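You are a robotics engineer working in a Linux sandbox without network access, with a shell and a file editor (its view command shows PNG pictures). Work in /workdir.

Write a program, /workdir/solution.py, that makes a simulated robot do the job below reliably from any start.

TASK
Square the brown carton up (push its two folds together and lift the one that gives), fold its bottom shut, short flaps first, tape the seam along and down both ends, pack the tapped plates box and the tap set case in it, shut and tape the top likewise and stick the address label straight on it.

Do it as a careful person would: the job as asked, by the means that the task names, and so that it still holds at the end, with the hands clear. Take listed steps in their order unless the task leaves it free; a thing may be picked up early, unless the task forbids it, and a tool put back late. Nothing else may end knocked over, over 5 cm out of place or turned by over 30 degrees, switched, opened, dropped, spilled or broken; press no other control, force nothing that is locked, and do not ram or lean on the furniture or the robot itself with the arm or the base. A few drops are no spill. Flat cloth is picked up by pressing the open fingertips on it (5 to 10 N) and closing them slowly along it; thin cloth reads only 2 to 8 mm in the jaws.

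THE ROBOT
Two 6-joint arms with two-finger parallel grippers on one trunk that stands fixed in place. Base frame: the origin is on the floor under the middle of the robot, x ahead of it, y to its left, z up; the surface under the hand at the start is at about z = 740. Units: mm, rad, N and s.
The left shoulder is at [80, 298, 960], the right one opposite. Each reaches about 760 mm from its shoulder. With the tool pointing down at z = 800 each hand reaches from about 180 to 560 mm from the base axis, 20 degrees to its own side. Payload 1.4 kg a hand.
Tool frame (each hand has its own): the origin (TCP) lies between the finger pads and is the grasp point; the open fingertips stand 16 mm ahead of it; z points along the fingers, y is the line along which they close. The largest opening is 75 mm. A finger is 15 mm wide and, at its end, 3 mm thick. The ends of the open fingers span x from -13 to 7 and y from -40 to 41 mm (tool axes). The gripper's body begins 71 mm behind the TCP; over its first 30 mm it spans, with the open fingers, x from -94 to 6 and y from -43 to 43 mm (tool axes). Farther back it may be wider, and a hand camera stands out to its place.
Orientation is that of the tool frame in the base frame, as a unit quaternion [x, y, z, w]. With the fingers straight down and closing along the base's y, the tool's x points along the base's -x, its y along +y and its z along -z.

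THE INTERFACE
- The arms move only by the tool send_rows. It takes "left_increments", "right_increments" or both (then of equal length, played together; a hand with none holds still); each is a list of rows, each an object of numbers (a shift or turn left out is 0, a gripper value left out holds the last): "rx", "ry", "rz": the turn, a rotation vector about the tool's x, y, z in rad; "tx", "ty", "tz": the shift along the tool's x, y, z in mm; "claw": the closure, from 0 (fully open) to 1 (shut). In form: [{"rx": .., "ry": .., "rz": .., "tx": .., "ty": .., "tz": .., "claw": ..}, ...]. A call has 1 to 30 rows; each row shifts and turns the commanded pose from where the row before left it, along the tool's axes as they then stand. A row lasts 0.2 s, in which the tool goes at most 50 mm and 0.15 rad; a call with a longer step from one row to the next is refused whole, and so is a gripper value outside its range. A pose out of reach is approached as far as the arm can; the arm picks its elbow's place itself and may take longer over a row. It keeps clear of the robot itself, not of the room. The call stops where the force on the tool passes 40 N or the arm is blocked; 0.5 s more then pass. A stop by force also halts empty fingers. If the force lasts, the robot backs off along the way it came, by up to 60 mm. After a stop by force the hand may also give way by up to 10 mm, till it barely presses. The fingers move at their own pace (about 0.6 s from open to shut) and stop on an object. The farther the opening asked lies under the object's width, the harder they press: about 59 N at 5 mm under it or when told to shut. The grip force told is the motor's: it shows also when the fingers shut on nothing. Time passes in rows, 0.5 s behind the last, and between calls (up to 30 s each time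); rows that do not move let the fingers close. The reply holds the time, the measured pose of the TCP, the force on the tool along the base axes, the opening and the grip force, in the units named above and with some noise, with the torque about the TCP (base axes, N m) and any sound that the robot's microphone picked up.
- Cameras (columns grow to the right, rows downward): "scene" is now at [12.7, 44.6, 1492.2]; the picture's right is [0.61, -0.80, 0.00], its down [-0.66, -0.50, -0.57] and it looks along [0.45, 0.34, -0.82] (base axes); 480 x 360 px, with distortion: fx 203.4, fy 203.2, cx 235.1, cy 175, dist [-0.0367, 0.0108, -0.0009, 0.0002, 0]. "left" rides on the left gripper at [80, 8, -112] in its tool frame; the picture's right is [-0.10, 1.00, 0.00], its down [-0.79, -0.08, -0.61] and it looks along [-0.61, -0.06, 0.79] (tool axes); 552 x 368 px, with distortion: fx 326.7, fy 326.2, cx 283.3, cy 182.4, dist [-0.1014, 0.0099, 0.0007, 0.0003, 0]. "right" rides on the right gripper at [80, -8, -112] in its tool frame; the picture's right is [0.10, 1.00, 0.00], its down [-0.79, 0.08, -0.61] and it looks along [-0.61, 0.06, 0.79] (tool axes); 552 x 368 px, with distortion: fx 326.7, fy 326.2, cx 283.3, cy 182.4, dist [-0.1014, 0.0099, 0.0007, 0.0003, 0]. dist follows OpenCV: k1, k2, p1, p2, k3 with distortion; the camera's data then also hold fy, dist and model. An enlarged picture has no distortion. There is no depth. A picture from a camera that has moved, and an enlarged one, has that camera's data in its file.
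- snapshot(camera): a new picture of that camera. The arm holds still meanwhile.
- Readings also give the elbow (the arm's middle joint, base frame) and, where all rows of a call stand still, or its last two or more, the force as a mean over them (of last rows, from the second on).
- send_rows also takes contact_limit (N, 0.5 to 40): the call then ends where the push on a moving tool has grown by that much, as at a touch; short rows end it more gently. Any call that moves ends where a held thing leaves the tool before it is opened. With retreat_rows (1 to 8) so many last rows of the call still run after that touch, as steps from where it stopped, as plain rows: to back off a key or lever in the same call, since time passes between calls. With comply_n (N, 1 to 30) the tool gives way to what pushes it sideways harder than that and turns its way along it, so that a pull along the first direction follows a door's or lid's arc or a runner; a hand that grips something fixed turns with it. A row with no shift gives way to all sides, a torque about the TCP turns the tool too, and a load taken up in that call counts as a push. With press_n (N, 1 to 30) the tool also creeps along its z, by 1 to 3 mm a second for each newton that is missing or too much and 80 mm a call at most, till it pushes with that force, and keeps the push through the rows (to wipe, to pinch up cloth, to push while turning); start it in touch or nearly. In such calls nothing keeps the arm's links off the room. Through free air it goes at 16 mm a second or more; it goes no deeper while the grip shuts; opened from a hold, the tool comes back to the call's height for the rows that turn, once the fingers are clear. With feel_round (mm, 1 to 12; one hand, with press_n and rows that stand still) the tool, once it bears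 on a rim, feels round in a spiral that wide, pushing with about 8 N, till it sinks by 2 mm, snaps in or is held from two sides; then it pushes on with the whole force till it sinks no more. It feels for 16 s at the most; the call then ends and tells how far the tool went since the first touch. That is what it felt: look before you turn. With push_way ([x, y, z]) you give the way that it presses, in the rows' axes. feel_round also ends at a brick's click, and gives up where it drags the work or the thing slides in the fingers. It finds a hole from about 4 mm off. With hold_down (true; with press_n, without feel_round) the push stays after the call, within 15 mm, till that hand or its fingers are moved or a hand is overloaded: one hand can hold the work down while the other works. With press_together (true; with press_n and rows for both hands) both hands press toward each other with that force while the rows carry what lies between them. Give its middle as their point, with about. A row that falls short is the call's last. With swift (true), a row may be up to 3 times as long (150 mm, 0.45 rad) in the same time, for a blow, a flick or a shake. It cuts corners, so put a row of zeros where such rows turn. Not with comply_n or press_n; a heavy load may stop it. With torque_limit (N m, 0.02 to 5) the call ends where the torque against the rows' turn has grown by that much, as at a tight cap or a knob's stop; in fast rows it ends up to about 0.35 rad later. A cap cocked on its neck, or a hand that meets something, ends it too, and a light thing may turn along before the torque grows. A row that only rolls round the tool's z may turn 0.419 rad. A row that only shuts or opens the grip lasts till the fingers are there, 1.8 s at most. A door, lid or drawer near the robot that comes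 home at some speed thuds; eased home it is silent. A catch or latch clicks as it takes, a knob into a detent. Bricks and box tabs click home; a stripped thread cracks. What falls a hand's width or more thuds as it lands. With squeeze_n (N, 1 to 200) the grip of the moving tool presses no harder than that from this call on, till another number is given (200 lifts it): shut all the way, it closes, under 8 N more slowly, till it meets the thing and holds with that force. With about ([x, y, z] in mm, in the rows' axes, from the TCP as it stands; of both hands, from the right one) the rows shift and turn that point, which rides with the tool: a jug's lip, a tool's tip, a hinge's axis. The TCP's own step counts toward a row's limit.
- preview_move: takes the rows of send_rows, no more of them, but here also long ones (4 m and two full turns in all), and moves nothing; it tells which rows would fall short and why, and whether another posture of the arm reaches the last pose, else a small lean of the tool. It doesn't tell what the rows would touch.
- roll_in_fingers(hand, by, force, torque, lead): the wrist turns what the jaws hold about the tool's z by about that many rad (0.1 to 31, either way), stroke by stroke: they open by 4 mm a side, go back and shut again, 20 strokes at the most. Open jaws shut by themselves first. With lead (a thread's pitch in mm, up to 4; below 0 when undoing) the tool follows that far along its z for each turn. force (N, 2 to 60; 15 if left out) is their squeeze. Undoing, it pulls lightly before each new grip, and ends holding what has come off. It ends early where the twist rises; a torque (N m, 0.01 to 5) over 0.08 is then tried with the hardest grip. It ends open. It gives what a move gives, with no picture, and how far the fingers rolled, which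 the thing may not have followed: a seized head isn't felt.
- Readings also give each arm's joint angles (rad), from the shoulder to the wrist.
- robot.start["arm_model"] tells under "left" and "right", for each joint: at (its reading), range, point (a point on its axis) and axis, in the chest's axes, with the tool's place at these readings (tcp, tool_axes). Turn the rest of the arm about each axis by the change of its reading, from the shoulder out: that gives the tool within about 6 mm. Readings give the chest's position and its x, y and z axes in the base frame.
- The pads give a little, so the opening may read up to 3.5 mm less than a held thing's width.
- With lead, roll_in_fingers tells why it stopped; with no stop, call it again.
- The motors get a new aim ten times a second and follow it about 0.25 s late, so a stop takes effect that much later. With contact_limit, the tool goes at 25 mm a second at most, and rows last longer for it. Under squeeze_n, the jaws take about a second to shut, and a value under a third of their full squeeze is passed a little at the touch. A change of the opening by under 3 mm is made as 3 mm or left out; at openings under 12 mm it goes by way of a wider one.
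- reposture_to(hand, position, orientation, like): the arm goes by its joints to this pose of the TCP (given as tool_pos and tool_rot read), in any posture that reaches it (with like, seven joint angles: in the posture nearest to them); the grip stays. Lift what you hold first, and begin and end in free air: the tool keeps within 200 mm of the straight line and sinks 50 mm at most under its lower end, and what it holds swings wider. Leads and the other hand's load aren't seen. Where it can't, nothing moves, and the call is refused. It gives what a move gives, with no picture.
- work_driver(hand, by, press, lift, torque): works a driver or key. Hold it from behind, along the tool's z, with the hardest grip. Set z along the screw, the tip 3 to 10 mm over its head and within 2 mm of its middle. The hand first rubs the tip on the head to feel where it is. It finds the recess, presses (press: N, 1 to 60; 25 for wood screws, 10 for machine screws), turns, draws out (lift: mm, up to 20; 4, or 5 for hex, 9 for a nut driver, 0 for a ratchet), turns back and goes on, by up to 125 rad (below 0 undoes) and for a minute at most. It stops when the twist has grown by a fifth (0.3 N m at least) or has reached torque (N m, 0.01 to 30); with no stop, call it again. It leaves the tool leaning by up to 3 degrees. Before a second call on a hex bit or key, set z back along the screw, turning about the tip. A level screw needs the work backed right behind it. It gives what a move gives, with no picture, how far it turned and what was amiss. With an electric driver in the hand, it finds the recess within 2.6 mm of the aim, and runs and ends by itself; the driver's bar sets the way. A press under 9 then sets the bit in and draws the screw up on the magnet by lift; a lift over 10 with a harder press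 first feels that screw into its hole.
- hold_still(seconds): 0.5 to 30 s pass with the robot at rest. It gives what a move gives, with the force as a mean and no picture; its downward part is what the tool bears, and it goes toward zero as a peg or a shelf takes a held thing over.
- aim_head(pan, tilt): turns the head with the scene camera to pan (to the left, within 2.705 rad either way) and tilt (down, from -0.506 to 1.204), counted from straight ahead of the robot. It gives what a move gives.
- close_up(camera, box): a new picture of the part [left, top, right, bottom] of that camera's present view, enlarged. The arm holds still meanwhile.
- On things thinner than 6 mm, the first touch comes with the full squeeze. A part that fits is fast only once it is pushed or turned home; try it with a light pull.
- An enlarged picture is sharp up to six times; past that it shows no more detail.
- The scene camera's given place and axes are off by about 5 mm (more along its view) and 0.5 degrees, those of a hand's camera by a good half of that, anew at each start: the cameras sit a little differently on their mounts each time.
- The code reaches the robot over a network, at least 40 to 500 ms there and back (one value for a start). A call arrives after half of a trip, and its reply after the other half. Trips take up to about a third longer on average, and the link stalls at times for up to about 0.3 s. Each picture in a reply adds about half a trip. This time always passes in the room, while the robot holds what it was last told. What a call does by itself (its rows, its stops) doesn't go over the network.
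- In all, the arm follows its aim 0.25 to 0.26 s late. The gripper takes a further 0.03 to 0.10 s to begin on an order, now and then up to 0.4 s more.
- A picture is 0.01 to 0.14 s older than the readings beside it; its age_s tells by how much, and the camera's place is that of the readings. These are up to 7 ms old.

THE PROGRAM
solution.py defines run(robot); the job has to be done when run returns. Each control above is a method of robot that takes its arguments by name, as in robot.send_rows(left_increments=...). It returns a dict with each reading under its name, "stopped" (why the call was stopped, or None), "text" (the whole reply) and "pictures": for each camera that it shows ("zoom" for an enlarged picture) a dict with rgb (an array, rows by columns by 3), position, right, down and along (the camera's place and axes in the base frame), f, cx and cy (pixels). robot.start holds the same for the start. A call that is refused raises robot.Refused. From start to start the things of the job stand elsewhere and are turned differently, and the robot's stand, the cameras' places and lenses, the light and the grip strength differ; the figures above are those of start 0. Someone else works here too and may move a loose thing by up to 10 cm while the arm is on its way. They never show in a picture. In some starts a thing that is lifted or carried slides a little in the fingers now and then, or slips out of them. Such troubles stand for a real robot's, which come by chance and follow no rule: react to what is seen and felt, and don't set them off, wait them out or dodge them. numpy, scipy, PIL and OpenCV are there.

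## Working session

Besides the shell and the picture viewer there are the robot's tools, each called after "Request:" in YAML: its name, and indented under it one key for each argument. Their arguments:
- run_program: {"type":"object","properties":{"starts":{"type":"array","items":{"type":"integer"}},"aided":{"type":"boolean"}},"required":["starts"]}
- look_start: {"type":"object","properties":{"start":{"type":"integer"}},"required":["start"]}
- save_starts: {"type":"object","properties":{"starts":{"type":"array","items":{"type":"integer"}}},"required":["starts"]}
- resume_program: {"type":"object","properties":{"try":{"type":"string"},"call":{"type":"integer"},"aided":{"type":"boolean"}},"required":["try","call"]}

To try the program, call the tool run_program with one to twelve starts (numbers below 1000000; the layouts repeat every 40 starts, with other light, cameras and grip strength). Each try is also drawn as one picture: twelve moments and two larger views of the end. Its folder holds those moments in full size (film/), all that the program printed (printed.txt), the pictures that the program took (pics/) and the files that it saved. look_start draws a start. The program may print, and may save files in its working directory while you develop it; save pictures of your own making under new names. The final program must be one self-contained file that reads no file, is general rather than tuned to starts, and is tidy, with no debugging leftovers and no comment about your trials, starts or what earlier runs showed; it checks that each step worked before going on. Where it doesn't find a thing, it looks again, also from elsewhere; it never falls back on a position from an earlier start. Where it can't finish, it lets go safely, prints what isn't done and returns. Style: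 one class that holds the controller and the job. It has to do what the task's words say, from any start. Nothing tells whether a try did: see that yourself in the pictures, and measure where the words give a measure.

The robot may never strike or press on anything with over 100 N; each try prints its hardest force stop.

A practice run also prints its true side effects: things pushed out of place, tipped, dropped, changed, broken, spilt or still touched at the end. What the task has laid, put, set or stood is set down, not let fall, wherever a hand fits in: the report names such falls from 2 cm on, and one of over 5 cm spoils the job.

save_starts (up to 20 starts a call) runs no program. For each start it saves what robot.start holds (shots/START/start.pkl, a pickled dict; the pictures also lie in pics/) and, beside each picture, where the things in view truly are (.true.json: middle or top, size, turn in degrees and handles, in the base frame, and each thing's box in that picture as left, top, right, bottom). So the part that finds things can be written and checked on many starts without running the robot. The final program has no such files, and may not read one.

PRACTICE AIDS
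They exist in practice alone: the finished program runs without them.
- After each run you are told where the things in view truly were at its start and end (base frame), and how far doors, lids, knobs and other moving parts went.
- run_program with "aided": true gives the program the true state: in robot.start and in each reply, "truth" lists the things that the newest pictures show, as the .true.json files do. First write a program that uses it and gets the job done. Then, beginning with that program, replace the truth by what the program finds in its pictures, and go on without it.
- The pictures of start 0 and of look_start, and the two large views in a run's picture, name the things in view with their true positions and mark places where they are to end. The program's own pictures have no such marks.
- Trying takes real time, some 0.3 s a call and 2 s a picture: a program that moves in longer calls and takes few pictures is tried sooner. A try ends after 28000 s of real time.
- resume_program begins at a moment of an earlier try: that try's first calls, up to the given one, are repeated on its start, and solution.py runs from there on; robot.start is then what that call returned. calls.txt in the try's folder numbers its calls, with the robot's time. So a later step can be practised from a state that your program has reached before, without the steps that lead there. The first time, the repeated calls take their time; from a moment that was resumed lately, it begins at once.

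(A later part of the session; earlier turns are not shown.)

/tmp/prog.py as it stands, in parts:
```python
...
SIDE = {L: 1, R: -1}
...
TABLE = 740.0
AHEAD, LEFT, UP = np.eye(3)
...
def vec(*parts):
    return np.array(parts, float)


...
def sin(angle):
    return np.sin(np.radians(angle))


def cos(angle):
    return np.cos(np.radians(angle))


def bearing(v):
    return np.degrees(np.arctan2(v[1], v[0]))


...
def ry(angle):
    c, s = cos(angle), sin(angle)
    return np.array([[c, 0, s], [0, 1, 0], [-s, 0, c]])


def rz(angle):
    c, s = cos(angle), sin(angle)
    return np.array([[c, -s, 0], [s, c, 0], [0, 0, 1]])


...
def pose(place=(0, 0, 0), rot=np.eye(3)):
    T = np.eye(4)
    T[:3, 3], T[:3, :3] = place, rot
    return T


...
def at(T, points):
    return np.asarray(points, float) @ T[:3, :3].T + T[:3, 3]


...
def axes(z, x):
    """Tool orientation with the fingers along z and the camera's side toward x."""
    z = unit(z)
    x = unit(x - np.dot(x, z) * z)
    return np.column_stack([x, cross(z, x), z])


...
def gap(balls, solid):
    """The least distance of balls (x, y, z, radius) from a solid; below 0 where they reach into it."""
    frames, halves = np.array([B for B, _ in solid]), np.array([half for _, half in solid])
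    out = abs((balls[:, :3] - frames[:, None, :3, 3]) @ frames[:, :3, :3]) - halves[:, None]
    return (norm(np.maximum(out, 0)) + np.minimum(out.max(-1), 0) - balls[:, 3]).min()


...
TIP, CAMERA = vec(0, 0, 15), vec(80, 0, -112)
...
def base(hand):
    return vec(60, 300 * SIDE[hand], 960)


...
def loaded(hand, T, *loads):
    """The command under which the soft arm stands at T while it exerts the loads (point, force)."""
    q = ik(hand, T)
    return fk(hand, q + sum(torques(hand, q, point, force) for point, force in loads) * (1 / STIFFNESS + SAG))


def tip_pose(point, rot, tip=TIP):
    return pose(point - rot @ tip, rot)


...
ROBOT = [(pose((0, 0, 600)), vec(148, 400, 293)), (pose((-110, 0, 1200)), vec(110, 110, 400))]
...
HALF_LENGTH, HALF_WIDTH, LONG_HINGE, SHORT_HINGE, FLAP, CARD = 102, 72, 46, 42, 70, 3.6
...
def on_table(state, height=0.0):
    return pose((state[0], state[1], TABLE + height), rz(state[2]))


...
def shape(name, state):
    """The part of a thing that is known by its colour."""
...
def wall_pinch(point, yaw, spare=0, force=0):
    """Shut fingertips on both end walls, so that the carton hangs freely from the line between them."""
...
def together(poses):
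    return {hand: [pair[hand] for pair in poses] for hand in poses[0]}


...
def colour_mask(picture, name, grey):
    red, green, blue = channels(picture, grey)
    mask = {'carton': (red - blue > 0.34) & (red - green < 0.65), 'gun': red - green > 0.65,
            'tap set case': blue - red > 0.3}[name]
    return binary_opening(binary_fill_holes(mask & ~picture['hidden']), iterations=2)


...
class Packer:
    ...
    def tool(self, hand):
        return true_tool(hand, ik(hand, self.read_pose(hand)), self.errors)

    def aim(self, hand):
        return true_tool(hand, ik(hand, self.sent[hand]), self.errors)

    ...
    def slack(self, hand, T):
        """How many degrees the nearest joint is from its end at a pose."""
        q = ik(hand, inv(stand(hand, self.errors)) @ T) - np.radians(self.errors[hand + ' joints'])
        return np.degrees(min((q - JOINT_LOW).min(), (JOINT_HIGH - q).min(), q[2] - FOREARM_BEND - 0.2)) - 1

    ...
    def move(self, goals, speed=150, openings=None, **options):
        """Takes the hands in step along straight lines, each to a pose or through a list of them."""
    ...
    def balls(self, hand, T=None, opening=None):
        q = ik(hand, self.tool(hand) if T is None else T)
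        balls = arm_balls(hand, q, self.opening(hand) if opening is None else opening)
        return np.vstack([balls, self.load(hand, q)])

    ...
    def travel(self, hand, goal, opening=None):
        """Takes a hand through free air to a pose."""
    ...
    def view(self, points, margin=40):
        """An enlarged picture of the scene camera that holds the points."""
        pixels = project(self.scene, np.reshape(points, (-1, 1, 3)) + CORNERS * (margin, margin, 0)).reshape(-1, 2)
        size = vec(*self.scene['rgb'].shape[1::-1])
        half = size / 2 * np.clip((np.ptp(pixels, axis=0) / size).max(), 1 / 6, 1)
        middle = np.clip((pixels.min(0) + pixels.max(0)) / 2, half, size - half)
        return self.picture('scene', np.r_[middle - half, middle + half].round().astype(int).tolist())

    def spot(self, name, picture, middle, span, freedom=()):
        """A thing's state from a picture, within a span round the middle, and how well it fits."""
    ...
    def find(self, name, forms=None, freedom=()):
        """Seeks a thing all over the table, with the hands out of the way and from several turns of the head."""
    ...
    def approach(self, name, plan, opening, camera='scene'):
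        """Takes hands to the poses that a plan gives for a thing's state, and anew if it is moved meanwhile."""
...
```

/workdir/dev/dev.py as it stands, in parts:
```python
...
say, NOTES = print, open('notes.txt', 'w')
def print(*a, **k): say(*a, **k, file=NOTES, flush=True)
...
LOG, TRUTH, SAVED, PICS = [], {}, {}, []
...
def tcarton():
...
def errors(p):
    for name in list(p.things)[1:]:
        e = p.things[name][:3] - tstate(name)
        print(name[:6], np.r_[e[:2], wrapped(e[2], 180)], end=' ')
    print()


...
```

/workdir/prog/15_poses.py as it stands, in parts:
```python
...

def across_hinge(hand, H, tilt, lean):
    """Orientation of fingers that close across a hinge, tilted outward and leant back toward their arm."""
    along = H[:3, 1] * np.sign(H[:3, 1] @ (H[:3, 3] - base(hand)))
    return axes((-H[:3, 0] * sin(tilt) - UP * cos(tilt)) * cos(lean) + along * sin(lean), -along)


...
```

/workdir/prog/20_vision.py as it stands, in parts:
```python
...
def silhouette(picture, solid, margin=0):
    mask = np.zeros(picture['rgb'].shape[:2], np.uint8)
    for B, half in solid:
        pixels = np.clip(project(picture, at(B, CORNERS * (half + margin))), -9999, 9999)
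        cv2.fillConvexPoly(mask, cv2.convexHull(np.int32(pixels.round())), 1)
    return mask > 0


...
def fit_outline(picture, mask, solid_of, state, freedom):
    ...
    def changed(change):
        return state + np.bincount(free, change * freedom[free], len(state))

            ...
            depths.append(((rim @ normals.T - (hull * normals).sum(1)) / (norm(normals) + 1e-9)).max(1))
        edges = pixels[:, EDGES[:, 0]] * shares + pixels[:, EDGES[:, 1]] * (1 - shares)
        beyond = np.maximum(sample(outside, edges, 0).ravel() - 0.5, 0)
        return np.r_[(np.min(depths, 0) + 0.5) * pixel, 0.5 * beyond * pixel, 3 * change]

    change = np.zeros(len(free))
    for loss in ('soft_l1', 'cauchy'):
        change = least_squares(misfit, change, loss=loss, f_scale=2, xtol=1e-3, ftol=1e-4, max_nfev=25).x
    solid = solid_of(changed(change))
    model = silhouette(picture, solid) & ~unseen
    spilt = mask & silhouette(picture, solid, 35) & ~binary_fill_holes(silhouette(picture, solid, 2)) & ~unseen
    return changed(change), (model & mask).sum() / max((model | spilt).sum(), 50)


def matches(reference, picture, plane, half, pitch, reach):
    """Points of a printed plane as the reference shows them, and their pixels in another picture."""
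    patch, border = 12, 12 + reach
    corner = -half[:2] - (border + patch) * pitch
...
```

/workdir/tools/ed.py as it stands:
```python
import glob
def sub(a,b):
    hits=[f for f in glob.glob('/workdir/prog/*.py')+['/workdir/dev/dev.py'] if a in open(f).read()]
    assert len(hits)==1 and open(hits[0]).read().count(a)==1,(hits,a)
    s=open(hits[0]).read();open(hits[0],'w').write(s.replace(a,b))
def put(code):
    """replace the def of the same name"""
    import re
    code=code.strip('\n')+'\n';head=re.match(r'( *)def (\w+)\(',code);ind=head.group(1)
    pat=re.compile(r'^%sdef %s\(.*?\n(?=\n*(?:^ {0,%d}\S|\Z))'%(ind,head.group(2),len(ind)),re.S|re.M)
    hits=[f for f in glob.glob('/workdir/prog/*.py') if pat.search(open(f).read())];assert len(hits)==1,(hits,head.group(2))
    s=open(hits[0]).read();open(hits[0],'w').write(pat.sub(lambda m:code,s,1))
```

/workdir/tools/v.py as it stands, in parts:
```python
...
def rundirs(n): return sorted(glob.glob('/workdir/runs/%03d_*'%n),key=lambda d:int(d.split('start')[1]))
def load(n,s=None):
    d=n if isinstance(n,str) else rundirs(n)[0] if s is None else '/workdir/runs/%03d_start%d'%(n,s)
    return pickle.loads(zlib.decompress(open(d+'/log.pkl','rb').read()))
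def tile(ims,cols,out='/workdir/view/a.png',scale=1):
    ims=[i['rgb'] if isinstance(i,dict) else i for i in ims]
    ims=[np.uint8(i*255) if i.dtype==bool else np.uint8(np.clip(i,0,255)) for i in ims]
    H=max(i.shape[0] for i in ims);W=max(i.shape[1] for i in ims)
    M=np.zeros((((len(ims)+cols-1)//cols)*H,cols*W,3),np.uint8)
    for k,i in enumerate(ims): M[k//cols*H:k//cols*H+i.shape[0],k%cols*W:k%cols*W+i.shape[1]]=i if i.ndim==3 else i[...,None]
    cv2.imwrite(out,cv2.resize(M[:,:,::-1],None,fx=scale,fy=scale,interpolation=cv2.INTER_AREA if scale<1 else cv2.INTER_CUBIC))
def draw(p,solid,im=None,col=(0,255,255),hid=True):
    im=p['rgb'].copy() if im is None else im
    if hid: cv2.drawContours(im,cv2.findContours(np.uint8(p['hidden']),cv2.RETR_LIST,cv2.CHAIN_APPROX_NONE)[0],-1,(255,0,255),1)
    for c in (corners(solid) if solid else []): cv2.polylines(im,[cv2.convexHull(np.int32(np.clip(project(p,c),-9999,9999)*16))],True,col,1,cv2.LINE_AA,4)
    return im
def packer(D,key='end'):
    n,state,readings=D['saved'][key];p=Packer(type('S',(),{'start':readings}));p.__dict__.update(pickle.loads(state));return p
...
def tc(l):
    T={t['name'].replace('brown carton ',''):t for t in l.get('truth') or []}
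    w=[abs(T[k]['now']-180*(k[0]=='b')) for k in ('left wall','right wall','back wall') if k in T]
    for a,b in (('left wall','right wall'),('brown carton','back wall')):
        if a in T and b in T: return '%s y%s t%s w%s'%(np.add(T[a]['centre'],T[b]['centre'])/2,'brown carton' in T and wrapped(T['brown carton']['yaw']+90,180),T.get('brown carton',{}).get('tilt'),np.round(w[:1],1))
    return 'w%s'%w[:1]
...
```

```bash
cd /workdir && cat > exp/d4.py <<'E'
def experiment(p):
    st=p.things['carton'];yaw=st[2]
    def pin(g,dz=0,spare=0,force=0):
        poses={}
        for hand, side in SIDE.items():
            inward = rz(yaw) @ LEFT * -side
            tip = at(on_table(st),(0,0,90+dz*(hand==R))) - inward * (HALF_LENGTH + 1.5 + spare)
            G=g if hand==R else 50
            rot = rz(yaw)@axes((0, -side * sin(G), -cos(G)), -AHEAD)
            poses[hand] = loaded(hand, tip_pose(tip, rot), (tip, inward * force))
        return poses
    for g in (68,73,77,81,85):
        if p.slack(R,pin(g)[R])<1: say(g,'no');continue
        for h,T in pin(g,0,20).items(): p.travel(h,T,0)
        p.move(pin(g,0,5),60);p.move(pin(g,0,0,2.5),30)
        p.move(pin(g,20,0,2.5),30)
        say(g,'%.1f'%np.degrees(np.arccos(-p.tool(R)[2,2])),*['F%s'%(vec(*p.readings[h+'_wrist_force'])) for h in SIDE],tcarton(),[round(p.slack(h,p.aim(h))) for h in SIDE])
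        p.move(pin(g,0,0,2.5),30);p.move(pin(g,0,20),60)
E
./build -r 060_start1 2 exp/d4.py; cat > /tmp/a.py <<'E'
exec(open('/workdir/tools/v.py').read())
p=packer(load(60,1),2);p.errors={k:0*v for k,v in p.errors.items()}
def end_grip(st,pitch,h,depth=20):
    return on_table(st)@tip_pose(vec(depth-112,102,h),axes((cos(pitch),0,-sin(pitch)),-UP))
hand=L
for x in (380,400):
    for y in (-100,-50,0):
        row=[]
        for pitch,h in ((10,95),(18,78),(25,60)):
            row.append(' '.join('%3d/%3d'%(p.slack(hand,T),gap(p.balls(hand,T,60),ROBOT)) for yaw in (-35,-45,-55,-65) for T in [end_grip(vec(x,y,yaw),pitch,h,-15)]))
        print(x,y,' | '.join(row))
for x,y,yaw in ((395,-35,57),(395,-35,45),(395,-35,30),(380,0,57)):
  print(x,y,yaw,[(pitch,[round(p.slack(L,on_table(vec(x,y,yaw),116+up)@pose(rot=ry(90))@pose(-UP*72)@pose(-UP*TABLE)@end_grip(np.zeros(3),pitch,h))) for up in (0,30)]) for pitch,h in ((10,95),(18,78),(25,60))])
E
python3 /tmp/a.py
```

```text
resume 060_start1 230
380 -100 -19/ -6 -14/  5  -2/ 45  10/ 96 |   0/ 10   3/ 25  14/ 62  27/100 |  10/ 22  14/ 39  23/ 77  34/100
380 -50 -33/ -6 -19/  3  -3/ 45  13/ 98 | -10/  9   0/ 24  15/ 64  28/101 |   3/ 20   9/ 39  19/ 79  31/102
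380 0 -47/ -5 -20/  3   1/ 47  21/100 | -18/ 10   1/ 25  15/ 68  27/103 |  -2/ 19   6/ 40  18/ 84  32/103
400 -100 -15/ -3  -9/ 19   1/ 64  14/ 95 |   2/ 15   7/ 38  17/ 80  31/ 98 |  14/ 28  18/ 53  27/ 94  39/ 99
400 -50 -25/ -5 -13/ 17   1/ 64  17/ 97 |  -4/ 12   5/ 37  19/ 81  33/100 |   7/ 26  13/ 53  23/ 97  36/101
400 0 -34/ -5 -13/ 17   5/ 65  21/ 98 | -10/ 11   6/ 38  19/ 85  27/101 |   2/ 24  11/ 54  22/101  32/102
395 -35 57 [(10, [14, 7]), (18, [17, 10]), (25, [19, 13])]
395 -35 45 [(10, [9, 2]), (18, [9, 2]), (25, [9, 3])]
395 -35 30 [(10, [1, -6]), (18, [-2, -9]), (25, [-4, -11])]
380 0 57 [(10, [16, 9]), (18, [17, 11]), (25, [19, 13])]
```

Request:
resume_program:
  try: "060_start1"
  call: 230
  aided: true

```text
start 1: the program ran to its end; ended at 487 s after 41 calls; force stops 0; side effects: none; picture: runs/063_start1/film.png
truly, at the start (base frame, mm): brown carton middle [423.0, -47.0, 742.0], turned -80.0 degrees; tapped plates box middle [333.0, 189.0, 762.0], turned -58.0 degrees; brown carton inside top [384.0, -54.0, 813.0], turned -80.0 degrees; tap set case middle [476.0, 280.0, 754.0], turned -118.0 degrees; address label middle [607.0, 229.0, 815.0], turned -92.0 degrees; brown carton left bottom flap middle [342.0, -31.0, 748.0], turned to 0.0 degrees (shut 90.0, open 0.0); brown carton front bottom flap middle [343.0, -61.0, 742.0], turned to 0.0 degrees (shut 90.0, open 0.0); brown carton back bottom flap middle [366.0, -199.0, 751.0], turned to 0.0 degrees (shut 90.0, open 0.0); brown carton left wall middle [418.0, -18.0, 748.0], turned to 2.0 degrees (shut 90.0, open 0.0); brown carton left top flap middle [495.0, -5.0, 748.0], turned to 0.0 degrees (shut 90.0, open 0.0); label feeder middle [633.0, 227.0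, 777.0], turned -92.0 degrees; brown carton back wall middle [446.0, -185.0, 751.0], turned to 178.0 degrees (shut 90.0, open 0.0); brown carton front top flap middle [503.0, -34.0, 742.0], turned to 0.0 degrees (shut 90.0, open 0.0); brown carton back top flap middle [527.0, -172.0, 751.0], turned to 0.0 degrees (shut 90.0, open 0.0); red tape gun middle [431.0, -356.0, 769.0], turned 13.0 degrees; leaflet middle [695.0, -73.0, 873.0], turned -91.0 degrees
truly, at the end (base frame, mm): tapped plates box middle [361.0, 422.0, 762.0], turned 1.0 degrees; tap set case middle [357.0, 541.0, 754.0], turned -180.0 degrees; address label middle [607.0, 229.0, 815.0], turned -92.0 degrees
truly, parts that move: brown carton left bottom flap turns from 90 (shut) to 0 (open) degrees: 0 at the start, 0 to 0 on the way, 0 at the end; brown carton front bottom flap turns from 90 (shut) to 0 (open) degrees: 0 at the start, 0 to 0.7 on the way, 0.7 at the end; brown carton back bottom flap turns from 90 (shut) to 0 (open) degrees: 0 at the start, 0 to 0.1 on the way, 0.1 at the end; brown carton left wall turns from 90 (shut) to 0 (open) degrees: 2 at the start, 2 to 90.7 on the way, 89.8 at the end; brown carton left top flap turns from 90 (shut) to 0 (open) degrees: 0 at the start, 0 to 1.4 on the way, 1.4 at the end; brown carton back wall turns from 90 (shut) to 0 (open) degrees: 178 at the start, 89.3 to 178 on the way, 90.2 at the end; brown carton front top flap turns from 90 (shut) to 0 (open) degrees: 0 at the start, 0 to 0 on the way, 0 at the end; brown carton back top flap turns from 90 (shut) to 0 (open) degrees: 0 at the start, -0.3 to 0 on the way, -0.3 at the end
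68 68.3 F[0.4 3.4 0.7] F[-0.6 -2.8 -0.3] [384.5  53.5 814. ] yaw 5 tilt 0 wall [88.3]  [35, 22]
73 73.2 F[0.3 1.3 0.2] F[ 0.5  0.  -1.5] [384.   52.  822.5] yaw 5 tilt 0 wall [85.2]  [35, 18]
77 77.2 F[ 0.9  2.8 -1.2] F[ 1.1 -0.7 -0.5] [384.5  52.  823. ] yaw 5 tilt 0 wall [84.5]  [35, 14]
81 80.8 F[-0.3  2.3 -1.1] F[ 0.2 -1.4 -1.3] [384.  53. 823.] yaw 5 tilt 0 wall [83.5]  [35, 11]
85 84.8 F[0.  0.7 1.3] F[ 0.4 -1.4 -0.9] [385.  52. 823.] yaw 5 tilt 0 wall [85.8]  [35, 8]
```

```bash
cd /workdir
cat > /tmp/e.py <<'E'
exec(open('/workdir/tools/ed.py').read())
sub('''def across_hinge(''','''def wall_grip(point, yaw, roll, spare=0, force=0):
    """Shut fingertips nearly square to both end walls, where their pads grip; rolled about the line between them."""
    poses = {}
    for hand, side in SIDE.items():
        inward = rz(yaw) @ LEFT * -side
        tip = point - inward * (HALF_LENGTH + 3 + spare) - UP * side * 2
        rot = rz(yaw * (yaw * side > 0)) @ axes((0, -side * sin(79), -cos(79)), -AHEAD) @ rz(-side * roll)
        poses[hand] = loaded(hand, tip_pose(tip, rot), (tip, inward * force))
    return poses


def across_hinge(''')
E
python3 /tmp/e.py; cat > exp/d4.py <<'E'
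def experiment(p):
    def tell(*a): say(*a,*['%s F%s'%(at(p.tool(h),TIP).round(),vec(*p.readings[h+'_wrist_force']).round()) for h in SIDE],tcarton(),[round(p.slack(h,p.aim(h))) for h in SIDE])
    def pinch(place,spare=0,force=0): return wall_pinch(at(on_table(place),(0,0,30)),place[2],spare,force)
    st=p.approach('carton',lambda s:pinch(s,30),0);spot=vec(380,0,0)
    p.move(pinch(st,6),80)
    p.move(together([pinch(q,0,3) for q in np.linspace(st[:3],spot,6)]),40);tell('slid')
    p.move(pinch(spot,30),50)
    st=p.find('carton',freedom=(0,10));say(st[:5])
    def pin(z,roll,spare=0,force=0,x=-20): return wall_grip(at(on_table(st),(x,0,z)),st[2],roll,spare,force)
    for h,T in pin(72,-30,25).items(): p.travel(h,T,0)
    p.move(pin(72,-30,5),60);p.move(pin(72,-30,0,5),30);tell('grip')
    for z,r in ((100,-20),(135,0),(165,30),(165,60),(140,60),(132,60)):
        p.move(pin(z,r,0,5),30);tell(z,r)
    p.move(pin(132,60,25),40);tell('free')
E
./build -r 060_start1 2 exp/d4.py
```

```text
resume 060_start1 230
```

Request:
resume_program:
  try: "060_start1"
  call: 230
  aided: true

```text
start 1: the program ran to its end; ended at 468 s after 18 calls; force stops 0; side effects: none; picture: runs/064_start1/film.png
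truly, at the start (base frame, mm): brown carton middle [423.0, -47.0, 742.0], turned -80.0 degrees; tapped plates box middle [333.0, 189.0, 762.0], turned -58.0 degrees; brown carton inside top [384.0, -54.0, 813.0], turned -80.0 degrees; tap set case middle [476.0, 280.0, 754.0], turned -118.0 degrees; address label middle [607.0, 229.0, 815.0], turned -92.0 degrees; brown carton left bottom flap middle [342.0, -31.0, 748.0], turned to 0.0 degrees (shut 90.0, open 0.0); brown carton front bottom flap middle [343.0, -61.0, 742.0], turned to 0.0 degrees (shut 90.0, open 0.0); brown carton back bottom flap middle [366.0, -199.0, 751.0], turned to 0.0 degrees (shut 90.0, open 0.0); brown carton left wall middle [418.0, -18.0, 748.0], turned to 2.0 degrees (shut 90.0, open 0.0); brown carton left top flap middle [495.0, -5.0, 748.0], turned to 0.0 degrees (shut 90.0, open 0.0); label feeder middle [633.0, 227.0, 777.0], turned -92.0 degrees; brown carton back wall middle [446.0, -185.0, 751.0], turned to 178.0 degrees (shut 90.0, open 0.0); brown carton front top flap middle [503.0, -34.0, 742.0], turned to 0.0 degrees (shut 90.0, open 0.0); brown carton back top flap middle [527.0, -172.0, 751.0], turned to 0.0 degrees (shut 90.0, open 0.0); red tape gun middle [431.0, -356.0, 769.0], turned 13.0 degrees; leaflet middle [695.0, -73.0, 873.0], turned -91.0 degrees
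truly, at the end (base frame, mm): brown carton middle [376.0, 6.0, 742.0], turned -90.0 degrees; tapped plates box middle [361.0, 422.0, 762.0], turned 1.0 degrees; tap set case middle [357.0, 541.0, 754.0], turned -180.0 degrees; address label middle [607.0, 229.0, 815.0], turned -92.0 degrees
truly, parts that move: brown carton left bottom flap turns from 90 (shut) to 0 (open) degrees: 0 at the start, 0 to 0 on the way, 0 at the end; brown carton front bottom flap turns from 90 (shut) to 0 (open) degrees: 0 at the start, 0 to 0.7 on the way, 0.7 at the end; brown carton back bottom flap turns from 90 (shut) to 0 (open) degrees: 0 at the start, 0 to 0.1 on the way, 0.1 at the end; brown carton left wall turns from 90 (shut) to 0 (open) degrees: 2 at the start, 2 to 88.1 on the way, 79.2 at the end; brown carton left top flap turns from 90 (shut) to 0 (open) degrees: 0 at the start, 0 to 1.4 on the way, 1.4 at the end; brown carton back wall turns from 90 (shut) to 0 (open) degrees: 178 at the start, 91.9 to 178 on the way, 100.8 at the end; brown carton front top flap turns from 90 (shut) to 0 (open) degrees: 0 at the start, 0 to 0 on the way, 0 at the end; brown carton back top flap turns from 90 (shut) to 0 (open) degrees: 0 at the start, -0.3 to 0 on the way, -0.3 at the end
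slid [380. 103. 772.] F[1. 3. 0.] [ 382. -104.  769.] F[ 1. -2. -0.] [375.5  -6.5 812.5] yaw 5 tilt 0 wall [79.6]  [35, 39]
[376.6  -7.5 -89.6  90.  -11.8]
experiment:1730 travel:940 play:843 RuntimeError('a pose was out of reach')
```

```bash
cd /workdir && cat > /tmp/a.py <<'E'
exec(open('/workdir/tools/v.py').read())
D=load(64,1)
for i,l in enumerate(D['log'][:10]): print(i,l['who'][-2:],l['time_s'],tc(l))
D=load(63,1)
print([(l['who'][-1][0],tc(l).split('w')[-1]) for l in D['log'][:36]])
import collections
F=collections.defaultdict(list)
for n in (49,53,56,57,59,60):
    for d in rundirs(n):
        try: D=load(d)
        except: continue
        for q in D['pics']:
            for s in q.get('spots',[]):
                if s[0]=='carton' and len(s)>4 and s[4][0]<30: F[tuple(np.int32(np.r_[s[1][3],round(s[1][4]/20)*20,s[1][5:10]]).tolist())].append(round(s[2]*100))
for k,v in F.items(): print(k,sorted(v))
E
python3 /tmp/a.py
```

```text
0 ['approach', 'travel'] 413.2 [384.5  53.5 814. ] yFalse tNone w[88.1]
1 ['approach', 'travel'] 416.9 [384.5  53.5 814. ] yFalse tNone w[88.1]Traceback (most recent call last):
  File "/tmp/a.py", line 3, in <module>
    for i,l in enumerate(D['log'][:10]): print(i,l['who'][-2:],l['time_s'],tc(l))
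                                                               ~^^^^^^^^^^
KeyError: 'time_s'
```

```bash
cd /workdir && sed -i "s/l\['time_s'\],//" /tmp/a.py && python3 /tmp/a.py
```

```text
0 ['approach', 'travel'] [384.5  53.5 814. ] yFalse tNone w[88.1]
1 ['approach', 'travel'] [384.5  53.5 814. ] yFalse tNone w[88.1]
2 ['picture', 'picture'] [384.5  53.5 814. ] yFalse tNone w[88.1]
3 ['experiment', 'move'] [384.5  53.5 814. ] yFalse tNone w[88.1]
4 ['experiment', 'move'] [375.5  -6.5 812.5] yFalse tNone w[79.6]
5 ['experiment', 'move'] [375.5  -7.  812.5] yFalse tNone w[79.6]
6 ['stand_clear', 'travel'] [375.5  -7.  812.5] yFalse tNone w[79.6]
7 ['stand_clear', 'travel'] w[79.6]
8 ['picture', 'picture'] w[79.6]
9 ['picture', 'picture'] w[79.6]
[('t', '[88.1]'), ('t', '[88.1]'), ('m', '[88.1]'), ('m', '[88.]'), ('m', '[88.3]'), ('m', '[88.2]'), ('m', '[88.2]'), ('t', '[88.2]'), ('t', '[88.2]'), ('m', '[88.2]'), ('m', '[87.8]'), ('m', '[85.2]'), ('m', '[90.4]'), ('m', '[90.2]'), ('t', '[90.2]'), ('t', '[90.2]'), ('m', '[90.2]'), ('m', '[90.1]'), ('m', '[84.5]'), ('m', '[86.7]'), ('m', '[86.7]'), ('t', '[86.7]'), ('t', '[86.7]'), ('m', '[86.7]'), ('m', '[86.5]'), ('m', '[83.5]'), ('m', '[86.4]'), ('m', '[86.4]'), ('t', '[86.4]'), ('t', '[86.4]'), ('m', '[86.4]'), ('m', '[86.]'), ('m', '[85.8]'), ('m', '[90.7]'), ('m', '[89.9]'), ('p', '[89.8]')]
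(90, 0, 0, 0, 0, 0, 0) [83, 90, 92, 93, 95, 96, 96, 96, 97, 97]
(0, 0, 0, 0, 0, 0, 0) [63, 65, 67, 68, 70, 70, 70, 70, 71, 71, 71, 71, 73, 73, 74, 74, 74, 74, 74, 74, 74, 74, 74, 75, 75, 75, 75, 75, 75, 75, 76, 76, 76, 76, 76, 76, 76, 76, 76, 76, 76, 76, 76, 76, 76, 76, 76, 76, 77, 77, 77, 77, 78, 78, 78, 78, 78, 78, 78, 78, 78, 78, 78, 78, 78, 78, 80, 89, 91]
(0, 0, 0, 0, 0, 92, 0) [77, 85, 90]
(0, 0, 0, 0, 92, 92, 0) [76]
(0, 0, 53, 53, 92, 92, 0) [88]
(0, 0, 60, 29, 92, 92, 0) [85]
(0, 0, 90, 90, 90, 90, 0) [92, 97, 97, 99]
(0, 0, 53, 53, 90, 90, 0) [98]
(90, 0, 90, 90, 90, 90, 0) [74, 77]
(-90, 0, 90, 90, 90, 90, 0) [94, 95, 95]
(0, 0, 0, 0, 0, 0, 90) [86, 94, 96, 97, 98, 98, 99]
(0, 0, 0, 0, 0, 92, 90) [80, 98]
(0, 0, 53, 53, 92, 92, 90) [98, 99]
(0, 0, 90, 90, 90, 90, 90) [98, 98, 98, 98, 98]
(90, 80, 0, 0, 0, 0, 0) [92, 92, 92, 92, 92, 92, 93, 94, 95, 95, 98, 98, 98, 98, 98, 98, 98, 98, 98, 98, 99, 99, 99, 99, 99, 99, 99, 99, 99, 99, 99, 99, 99, 99, 99, 99, 100]
(90, 100, 0, 0, 0, 0, 0) [89, 90, 92, 92]
(90, 60, 0, 0, 0, 0, 0) [80, 85, 90, 93, 95]
(90, 20, 0, 0, 0, 0, 0) [74, 76, 87, 87, 87, 88, 88, 88, 89, 89, 90, 90, 90, 91, 91, 91, 91, 91, 91, 91, 92, 92, 92, 92, 92, 93, 93, 93, 93, 94, 94, 94, 95, 96, 96, 96, 97]
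(90, 140, 0, 0, 0, 0, 0) [90]
(90, -20, 0, 0, 0, 0, 0) [88]
```

```bash
cd /workdir && cat > /tmp/a.py <<'E'
exec(open('/workdir/tools/v.py').read())
D=load(64,1);P=[q for q in D['pics'] if 'spots' in q][-1:]
G=[packer(D).grey]
for n in (49,53):
    D=load(n)
    for q in D['pics']:
        for s in q.get('spots',[]):
            if s[0]=='carton' and s[1][3]==0 and s[1][9]==0 and (len(s)<5 or s[4][0]<30): P.append(q);G.append(packer(D).grey);print(n,q['n'],round(s[2],2),end='; ')
P=[P[i] for i in (0,1,-3,-1)];G=[G[i] for i in (0,1,-3,-1)]
ims=[]
for q,g in zip(P,G):
    s=q['spots'][-1];im=draw(q,shape('carton',s[1]));m=colour_mask(q,'carton',g)
    cv2.drawContours(im,cv2.findContours(np.uint8(m),cv2.RETR_LIST,cv2.CHAIN_APPROX_NONE)[0],-1,(255,0,0),1);ims.append(im)
tile(ims,2)
E
python3 /tmp/a.py
```

```text
49 243 0.89; 49 246 0.91; 49 254 0.77; 49 256 0.8; 49 273 0.76; 49 276 0.9; 53 273 0.88; 53 278 0.85; 53 310 0.85; 
```

View /workdir/view/a.png

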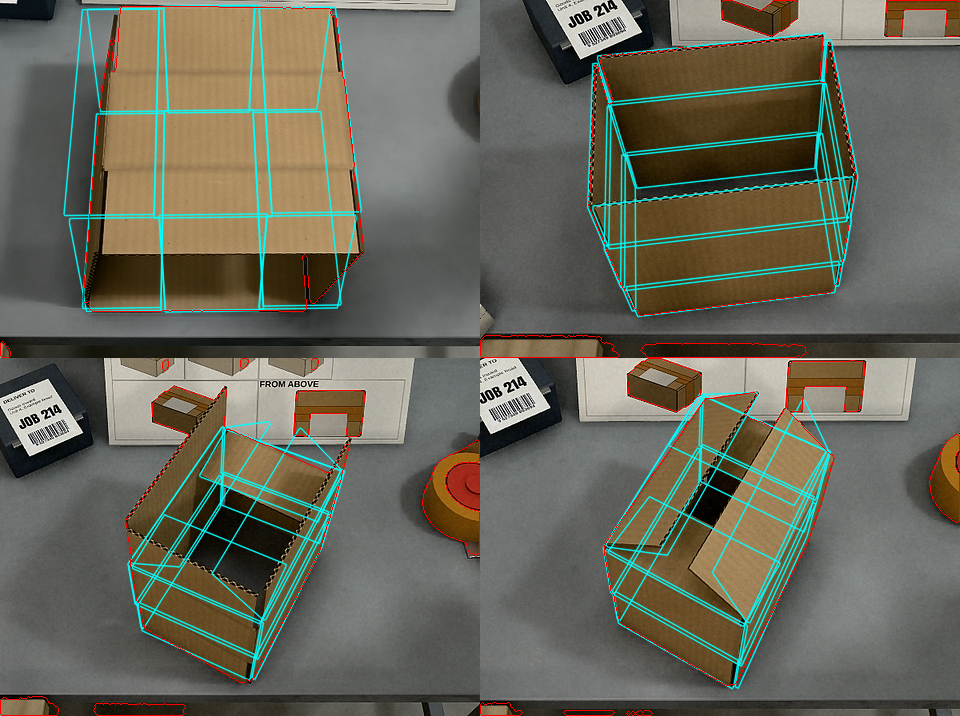

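```bash
cd /workdir
cat > /tmp/e.py <<'E'
exec(open('/workdir/tools/ed.py').read())
put('''
def wall_grip(point, yaw, roll, spare=0, force=0):
    """Shut fingertips nearly square to both end walls, where their pads grip; rolled about the line between them."""
    poses = {}
    for hand, side in SIDE.items():
        inward = rz(yaw) @ LEFT * -side
        tip = point - inward * (HALF_LENGTH + 3 + spare) - UP * side * 3
        arm = bearing(tip - inward * 178 + AHEAD * 40 - base(hand))
        heading = side * max(side * yaw, side * arm - 1)
        rot = rz(heading) @ axes((0, -side * sin(79), -cos(79)), -AHEAD) @ rz(-side * roll)
        poses[hand] = loaded(hand, tip_pose(tip, rot), (tip, inward * force))
    return poses
''')
E
python3 /tmp/e.py; cat > exp/d4.py <<'E'
def experiment(p):
    def tell(*a): say(*a,*['%s F%s'%(at(p.tool(h),TIP).round(),vec(*p.readings[h+'_wrist_force']).round()) for h in SIDE],tcarton(),[TRUTH[k]['tilt'] for k in ('back wall','back top flap') if TRUTH[k]['n']==len(LOG)][:1],[round(p.slack(h,p.aim(h))) for h in SIDE])
    st=p.things['carton']
    def pin(z,roll,spare=0,force=0,x=-20): return wall_grip(at(on_table(st),(x,0,z)),st[2],roll,spare,force)
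    for h,T in pin(72,-40,35).items(): p.travel(h,T,0)
    p.move(pin(72,-40,5),60);p.move(pin(72,-40,0,5),30);tell('grip')
    for z,r in ((100,-40),(135,-20),(165,10),(165,50),(132,50)):
        p.move(pin(z,r,0,5),30);tell(z,r)
    p.move(pin(132,50,25),40);tell('free')
E
./build -r 060_start1 2 exp/d4.py
```

```text
resume 060_start1 230
```

Request:
resume_program:
  try: "060_start1"
  call: 230
  aided: true

```text
start 1: the program ran to its end; ended at 442 s after 11 calls; force stops 0; side effects: none; picture: runs/065_start1/film.png
truly, at the start (base frame, mm): brown carton middle [423.0, -47.0, 742.0], turned -80.0 degrees; tapped plates box middle [333.0, 189.0, 762.0], turned -58.0 degrees; brown carton inside top [384.0, -54.0, 813.0], turned -80.0 degrees; tap set case middle [476.0, 280.0, 754.0], turned -118.0 degrees; address label middle [607.0, 229.0, 815.0], turned -92.0 degrees; brown carton left bottom flap middle [342.0, -31.0, 748.0], turned to 0.0 degrees (shut 90.0, open 0.0); brown carton front bottom flap middle [343.0, -61.0, 742.0], turned to 0.0 degrees (shut 90.0, open 0.0); brown carton back bottom flap middle [366.0, -199.0, 751.0], turned to 0.0 degrees (shut 90.0, open 0.0); brown carton left wall middle [418.0, -18.0, 748.0], turned to 2.0 degrees (shut 90.0, open 0.0); brown carton left top flap middle [495.0, -5.0, 748.0], turned to 0.0 degrees (shut 90.0, open 0.0); label feeder middle [633.0, 227.0, 777.0], turned -92.0 degrees; brown carton back wall middle [446.0, -185.0, 751.0], turned to 178.0 degrees (shut 90.0, open 0.0); brown carton front top flap middle [503.0, -34.0, 742.0], turned to 0.0 degrees (shut 90.0, open 0.0); brown carton back top flap middle [527.0, -172.0, 751.0], turned to 0.0 degrees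 (shut 90.0, open 0.0); red tape gun middle [431.0, -356.0, 769.0], turned 13.0 degrees; leaflet middle [695.0, -73.0, 873.0], turned -91.0 degrees
truly, at the end (base frame, mm): tapped plates box middle [361.0, 422.0, 762.0], turned 1.0 degrees; tap set case middle [357.0, 541.0, 754.0], turned -180.0 degrees; address label middle [607.0, 229.0, 815.0], turned -92.0 degrees
truly, parts that move: brown carton left bottom flap turns from 90 (shut) to 0 (open) degrees: 0 at the start, 0 to 0 on the way, 0 at the end; brown carton front bottom flap turns from 90 (shut) to 0 (open) degrees: 0 at the start, 0 to 0.7 on the way, 0.7 at the end; brown carton back bottom flap turns from 90 (shut) to 0 (open) degrees: 0 at the start, 0 to 0.1 on the way, 0.1 at the end; brown carton left wall turns from 90 (shut) to 0 (open) degrees: 2 at the start, 2 to 88.2 on the way, 88.1 at the end; brown carton left top flap turns from 90 (shut) to 0 (open) degrees: 0 at the start, 0 to 1.4 on the way, 1.4 at the end; brown carton back wall turns from 90 (shut) to 0 (open) degrees: 178 at the start, 91.8 to 178 on the way, 91.9 at the end; brown carton front top flap turns from 90 (shut) to 0 (open) degrees: 0 at the start, 0 to 0 on the way, 0 at the end; brown carton back top flap turns from 90 (shut) to 0 (open) degrees: 0 at the start, -0.3 to 0 on the way, -0.3 at the end
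experiment:1728 tell:1724 KeyError('tilt')
```

```bash
cd /workdir && cat >> dev/dev.py <<'E'


def troll():
    """Angle of the carton's axis (top to bottom) over the level, from whichever parts are in view."""
    fresh = lambda k: TRUTH.get(k, {}).get('n') == len(LOG)
    for w in ('back', 'left', 'right', 'front'):
        ks = [k for k in (w + ' bottom flap', w + ' wall', w + ' top flap') if fresh(k) and ('wall' in k or abs(TRUTH[k]['now']) < 8)]
        if len(ks) > 1:
            d = np.subtract(TRUTH[ks[0]]['centre'], TRUTH[ks[-1]]['centre'])
            return 'roll %.0f' % bearing((-d[0], d[2]))
E
sed -i "s/\[TRUTH\[k\]\['tilt'\] for k in ('back wall','back top flap') if TRUTH\[k\]\['n'\]==len(LOG)\]\[:1\]/troll()/" exp/d4.py; ./build -r 060_start1 2 exp/d4.py
```

```text
resume 060_start1 230
```

Request:
resume_program:
  try: "060_start1"
  call: 230
  aided: true

```text
start 1: the program ran to its end; ended at 455 s after 17 calls; force stops 0; side effects: none; picture: runs/066_start1/film.png
truly, at the start (base frame, mm): brown carton middle [423.0, -47.0, 742.0], turned -80.0 degrees; tapped plates box middle [333.0, 189.0, 762.0], turned -58.0 degrees; brown carton inside top [384.0, -54.0, 813.0], turned -80.0 degrees; tap set case middle [476.0, 280.0, 754.0], turned -118.0 degrees; address label middle [607.0, 229.0, 815.0], turned -92.0 degrees; brown carton left bottom flap middle [342.0, -31.0, 748.0], turned to 0.0 degrees (shut 90.0, open 0.0); brown carton front bottom flap middle [343.0, -61.0, 742.0], turned to 0.0 degrees (shut 90.0, open 0.0); brown carton back bottom flap middle [366.0, -199.0, 751.0], turned to 0.0 degrees (shut 90.0, open 0.0); brown carton left wall middle [418.0, -18.0, 748.0], turned to 2.0 degrees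 (shut 90.0, open 0.0); brown carton left top flap middle [495.0, -5.0, 748.0], turned to 0.0 degrees (shut 90.0, open 0.0); label feeder middle [633.0, 227.0, 777.0], turned -92.0 degrees; brown carton back wall middle [446.0, -185.0, 751.0], turned to 178.0 degrees (shut 90.0, open 0.0); brown carton front top flap middle [503.0, -34.0, 742.0], turned to 0.0 degrees (shut 90.0, open 0.0); brown carton back top flap middle [527.0, -172.0, 751.0], turned to 0.0 degrees (shut 90.0, open 0.0); red tape gun middle [431.0, -356.0, 769.0], turned 13.0 degrees; leaflet middle [695.0, -73.0, 873.0], turned -91.0 degrees
truly, at the end (base frame, mm): brown carton middle [252.0, 39.0, 856.0], turned -79.0 degrees; tapped plates box middle [361.0, 422.0, 762.0], turned 1.0 degrees; brown carton inside top [322.0, 53.0, 896.0], turned -79.0 degrees; tap set case middle [357.0, 541.0, 754.0], turned -180.0 degrees; address label middle [607.0, 229.0, 815.0], turned -92.0 degrees
truly, parts that move: brown carton left bottom flap turns from 90 (shut) to 0 (open) degrees: 0 at the start, 0 to 0 on the way, 0 at the end; brown carton front bottom flap turns from 90 (shut) to 0 (open) degrees: 0 at the start, 0 to 0.7 on the way, 0.6 at the end; brown carton back bottom flap turns from 90 (shut) to 0 (open) degrees: 0 at the start, 0 to 0.1 on the way, 0.1 at the end; brown carton left wall turns from 90 (shut) to 0 (open) degrees: 2 at the start, 2 to 89.9 on the way, 82.1 at the end; brown carton left top flap turns from 90 (shut) to 0 (open) degrees: 0 at the start, 0 to 1.4 on the way, 1.4 at the end; brown carton back wall turns from 90 (shut) to 0 (open) degrees: 178 at the start, 90.1 to 178 on the way, 97.9 at the end; brown carton front top flap turns from 90 (shut) to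 0 (open) degrees: 0 at the start, 0 to 1.4 on the way, 1.4 at the end; brown carton back top flap turns from 90 (shut) to 0 (open) degrees: 0 at the start, -0.3 to 5.2 on the way, 1.3 at the end
grip [356. 154. 813.] F[ 0.  2. -0.] [373. -54. 817.] F[ 1. -2.  0.] [384.5  53.5 814. ] yaw 5 tilt 0 wall [88.1]  roll 0 [6, 12]
100 -40 [356. 153. 839.] F[ 1.  4. -2.] [372. -54. 844.] F[ 1. -3. -0.] [382.5  52.5 836. ] yaw 5 tilt 0 wall [88.1]  roll 12 [6, 12]
135 -20 [356. 153. 872.] F[-0.  3. -0.] [373. -55. 877.] F[ 0. -3. -1.] [379.   52.5 863.5] yaw 5 tilt 0 wall [88.1]  roll 32 [6, 12]
165 10 [356. 153. 901.] F[ 1.  3. -2.] [374. -54. 907.] F[ 1. -2.  0.] [369.   50.5 885.5] yaw 5 tilt 0 wall [89.9]  roll 73 [7, 12]
165 50 [356. 154. 901.] F[ 1.  2. -1.] [373. -54. 907.] F[-0. -3.  0.] [356.   49.5 887.5] yaw 5 tilt 0 wall [89.9]  roll 113 [7, 12]
132 50 [356. 153. 874.] F[-0.  1.  1.] [371. -55. 878.] F[-1. -1.  1.] [354.   50.  870.5] yaw 5 tilt 0 wall [82.6]  roll 108 [7, 12]
free [355. 179. 869.] F[ 0. -0.  1.] [375. -80. 875.] F[-0.  0. -0.] [324.  44. 856.] yaw 5 tilt 0 wall [82.1]  roll 90 [8, 11]
```

```bash
cd /workdir && cat > /tmp/e.py <<'E'
exec(open('/workdir/tools/ed.py').read())
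sub('''    solid = solid_of(changed(change))
    model = silhouette(picture, solid) & ~unseen
    spilt = mask & silhouette(picture, solid, 35) & ~binary_fill_holes(silhouette(picture, solid, 2)) & ~unseen
    return changed(change), (model & mask).sum() / max((model | spilt).sum(), 50)
''','''    solid = solid_of(changed(change))
    model = silhouette(picture, solid) & ~unseen
    spilt = mask & silhouette(picture, solid, 35) & ~binary_fill_holes(silhouette(picture, solid, 2)) & ~unseen
    whole = binary_fill_holes(silhouette(picture, solid))
    outline = whole & ~binary_erosion(whole) & ~unseen
    near = distance_transform_edt(~(mask & ~binary_erosion(mask)))[outline] * pixel < 4
    EXTRA.append(near.mean())
    return changed(change), (model & mask).sum() / max((model | spilt).sum(), 50)
''')
E
cp -r prog /tmp/prog_bak; python3 /tmp/e.py; cat > /tmp/a.py <<'E'
exec(open('/workdir/tools/v.py').read())
EXTRA=[]
import collections
from multiprocessing import Pool
def job(d):
    D=load(d);p=packer(D);out=[]
    if p.drawings is None: p.drawings=np.zeros((0,4))
    for q in D['pics']:
        for s in q.get('spots',[]):
            if s[0]=='carton' and len(s)>4 and s[4][0]<30 and (s[1][4]<70 or len(out)<3):
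                p.things=q['things'];EXTRA.clear();st,fit=p.spot('carton',q,s[1],(1,1,1),s[5]);out.append((tuple(np.int32(np.r_[st[3],round(st[4]/20)*20,st[5:10]]).tolist()),round(fit*100),round(EXTRA[-1]*100)))
    return out
F=collections.defaultdict(list)
for o in Pool().map(job,[d for n in (49,56,57,60,64) for d in rundirs(n)]):
    for k,a,b in o: F[k].append((a,b))
for k,v in F.items():
    v=sorted(set(v));print(k,' '.join('%d/%d'%x for x in (v if len(v)<16 else v[:7]+v[-7:])))
E
OMP_NUM_THREADS=1 python3 /tmp/a.py; nproc; cp /tmp/prog_bak/20_vision.py prog/
```

```text
(90, 0, 0, 0, 0, 0, 0) 84/30 90/98 92/99 93/97 95/97 96/92 96/95 96/98 97/97 97/98 98/96
(0, 0, 0, 0, 0, 0, 0) 63/24 66/32 69/39 70/25 71/21 71/26 71/32 78/36 78/37 78/38 79/33 84/76 92/99 94/100
(0, 0, 0, 0, 0, 92, 0) 80/79 94/93
(0, 0, 0, 0, 92, 92, 0) 88/87
(0, 0, 90, 90, 90, 90, 0) 92/59 97/79 97/87 99/97
(0, 0, 53, 53, 90, 90, 0) 98/94
(90, 0, 90, 90, 90, 90, 0) 74/49 77/50
(-90, 0, 90, 90, 90, 90, 0) 94/70 95/68 95/76
(0, 0, 0, 0, 0, 0, 90) 86/99 94/99 96/94 97/98 98/99 99/99
(0, 0, 0, 0, 0, 92, 90) 80/98 89/82
(0, 0, 53, 53, 92, 92, 90) 85/62 99/99
(0, 0, 90, 90, 90, 90, 90) 97/90 98/96
(90, 80, 0, 0, 0, 0, 0) 92/93 98/99 98/100 99/100
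(90, 60, 0, 0, 0, 0, 0) 80/57 85/63 90/65 92/61 94/72
(90, 20, 0, 0, 0, 0, 0) 74/50 76/50 87/99 88/95 88/99 88/100 89/98 93/100 94/99 94/100 95/100 96/97 96/99 97/98
(0, 20, 0, 0, 0, 0, 0) 66/38 76/27 78/37 80/39
(90, -20, 0, 0, 0, 0, 0) 88/55 90/59
2
```

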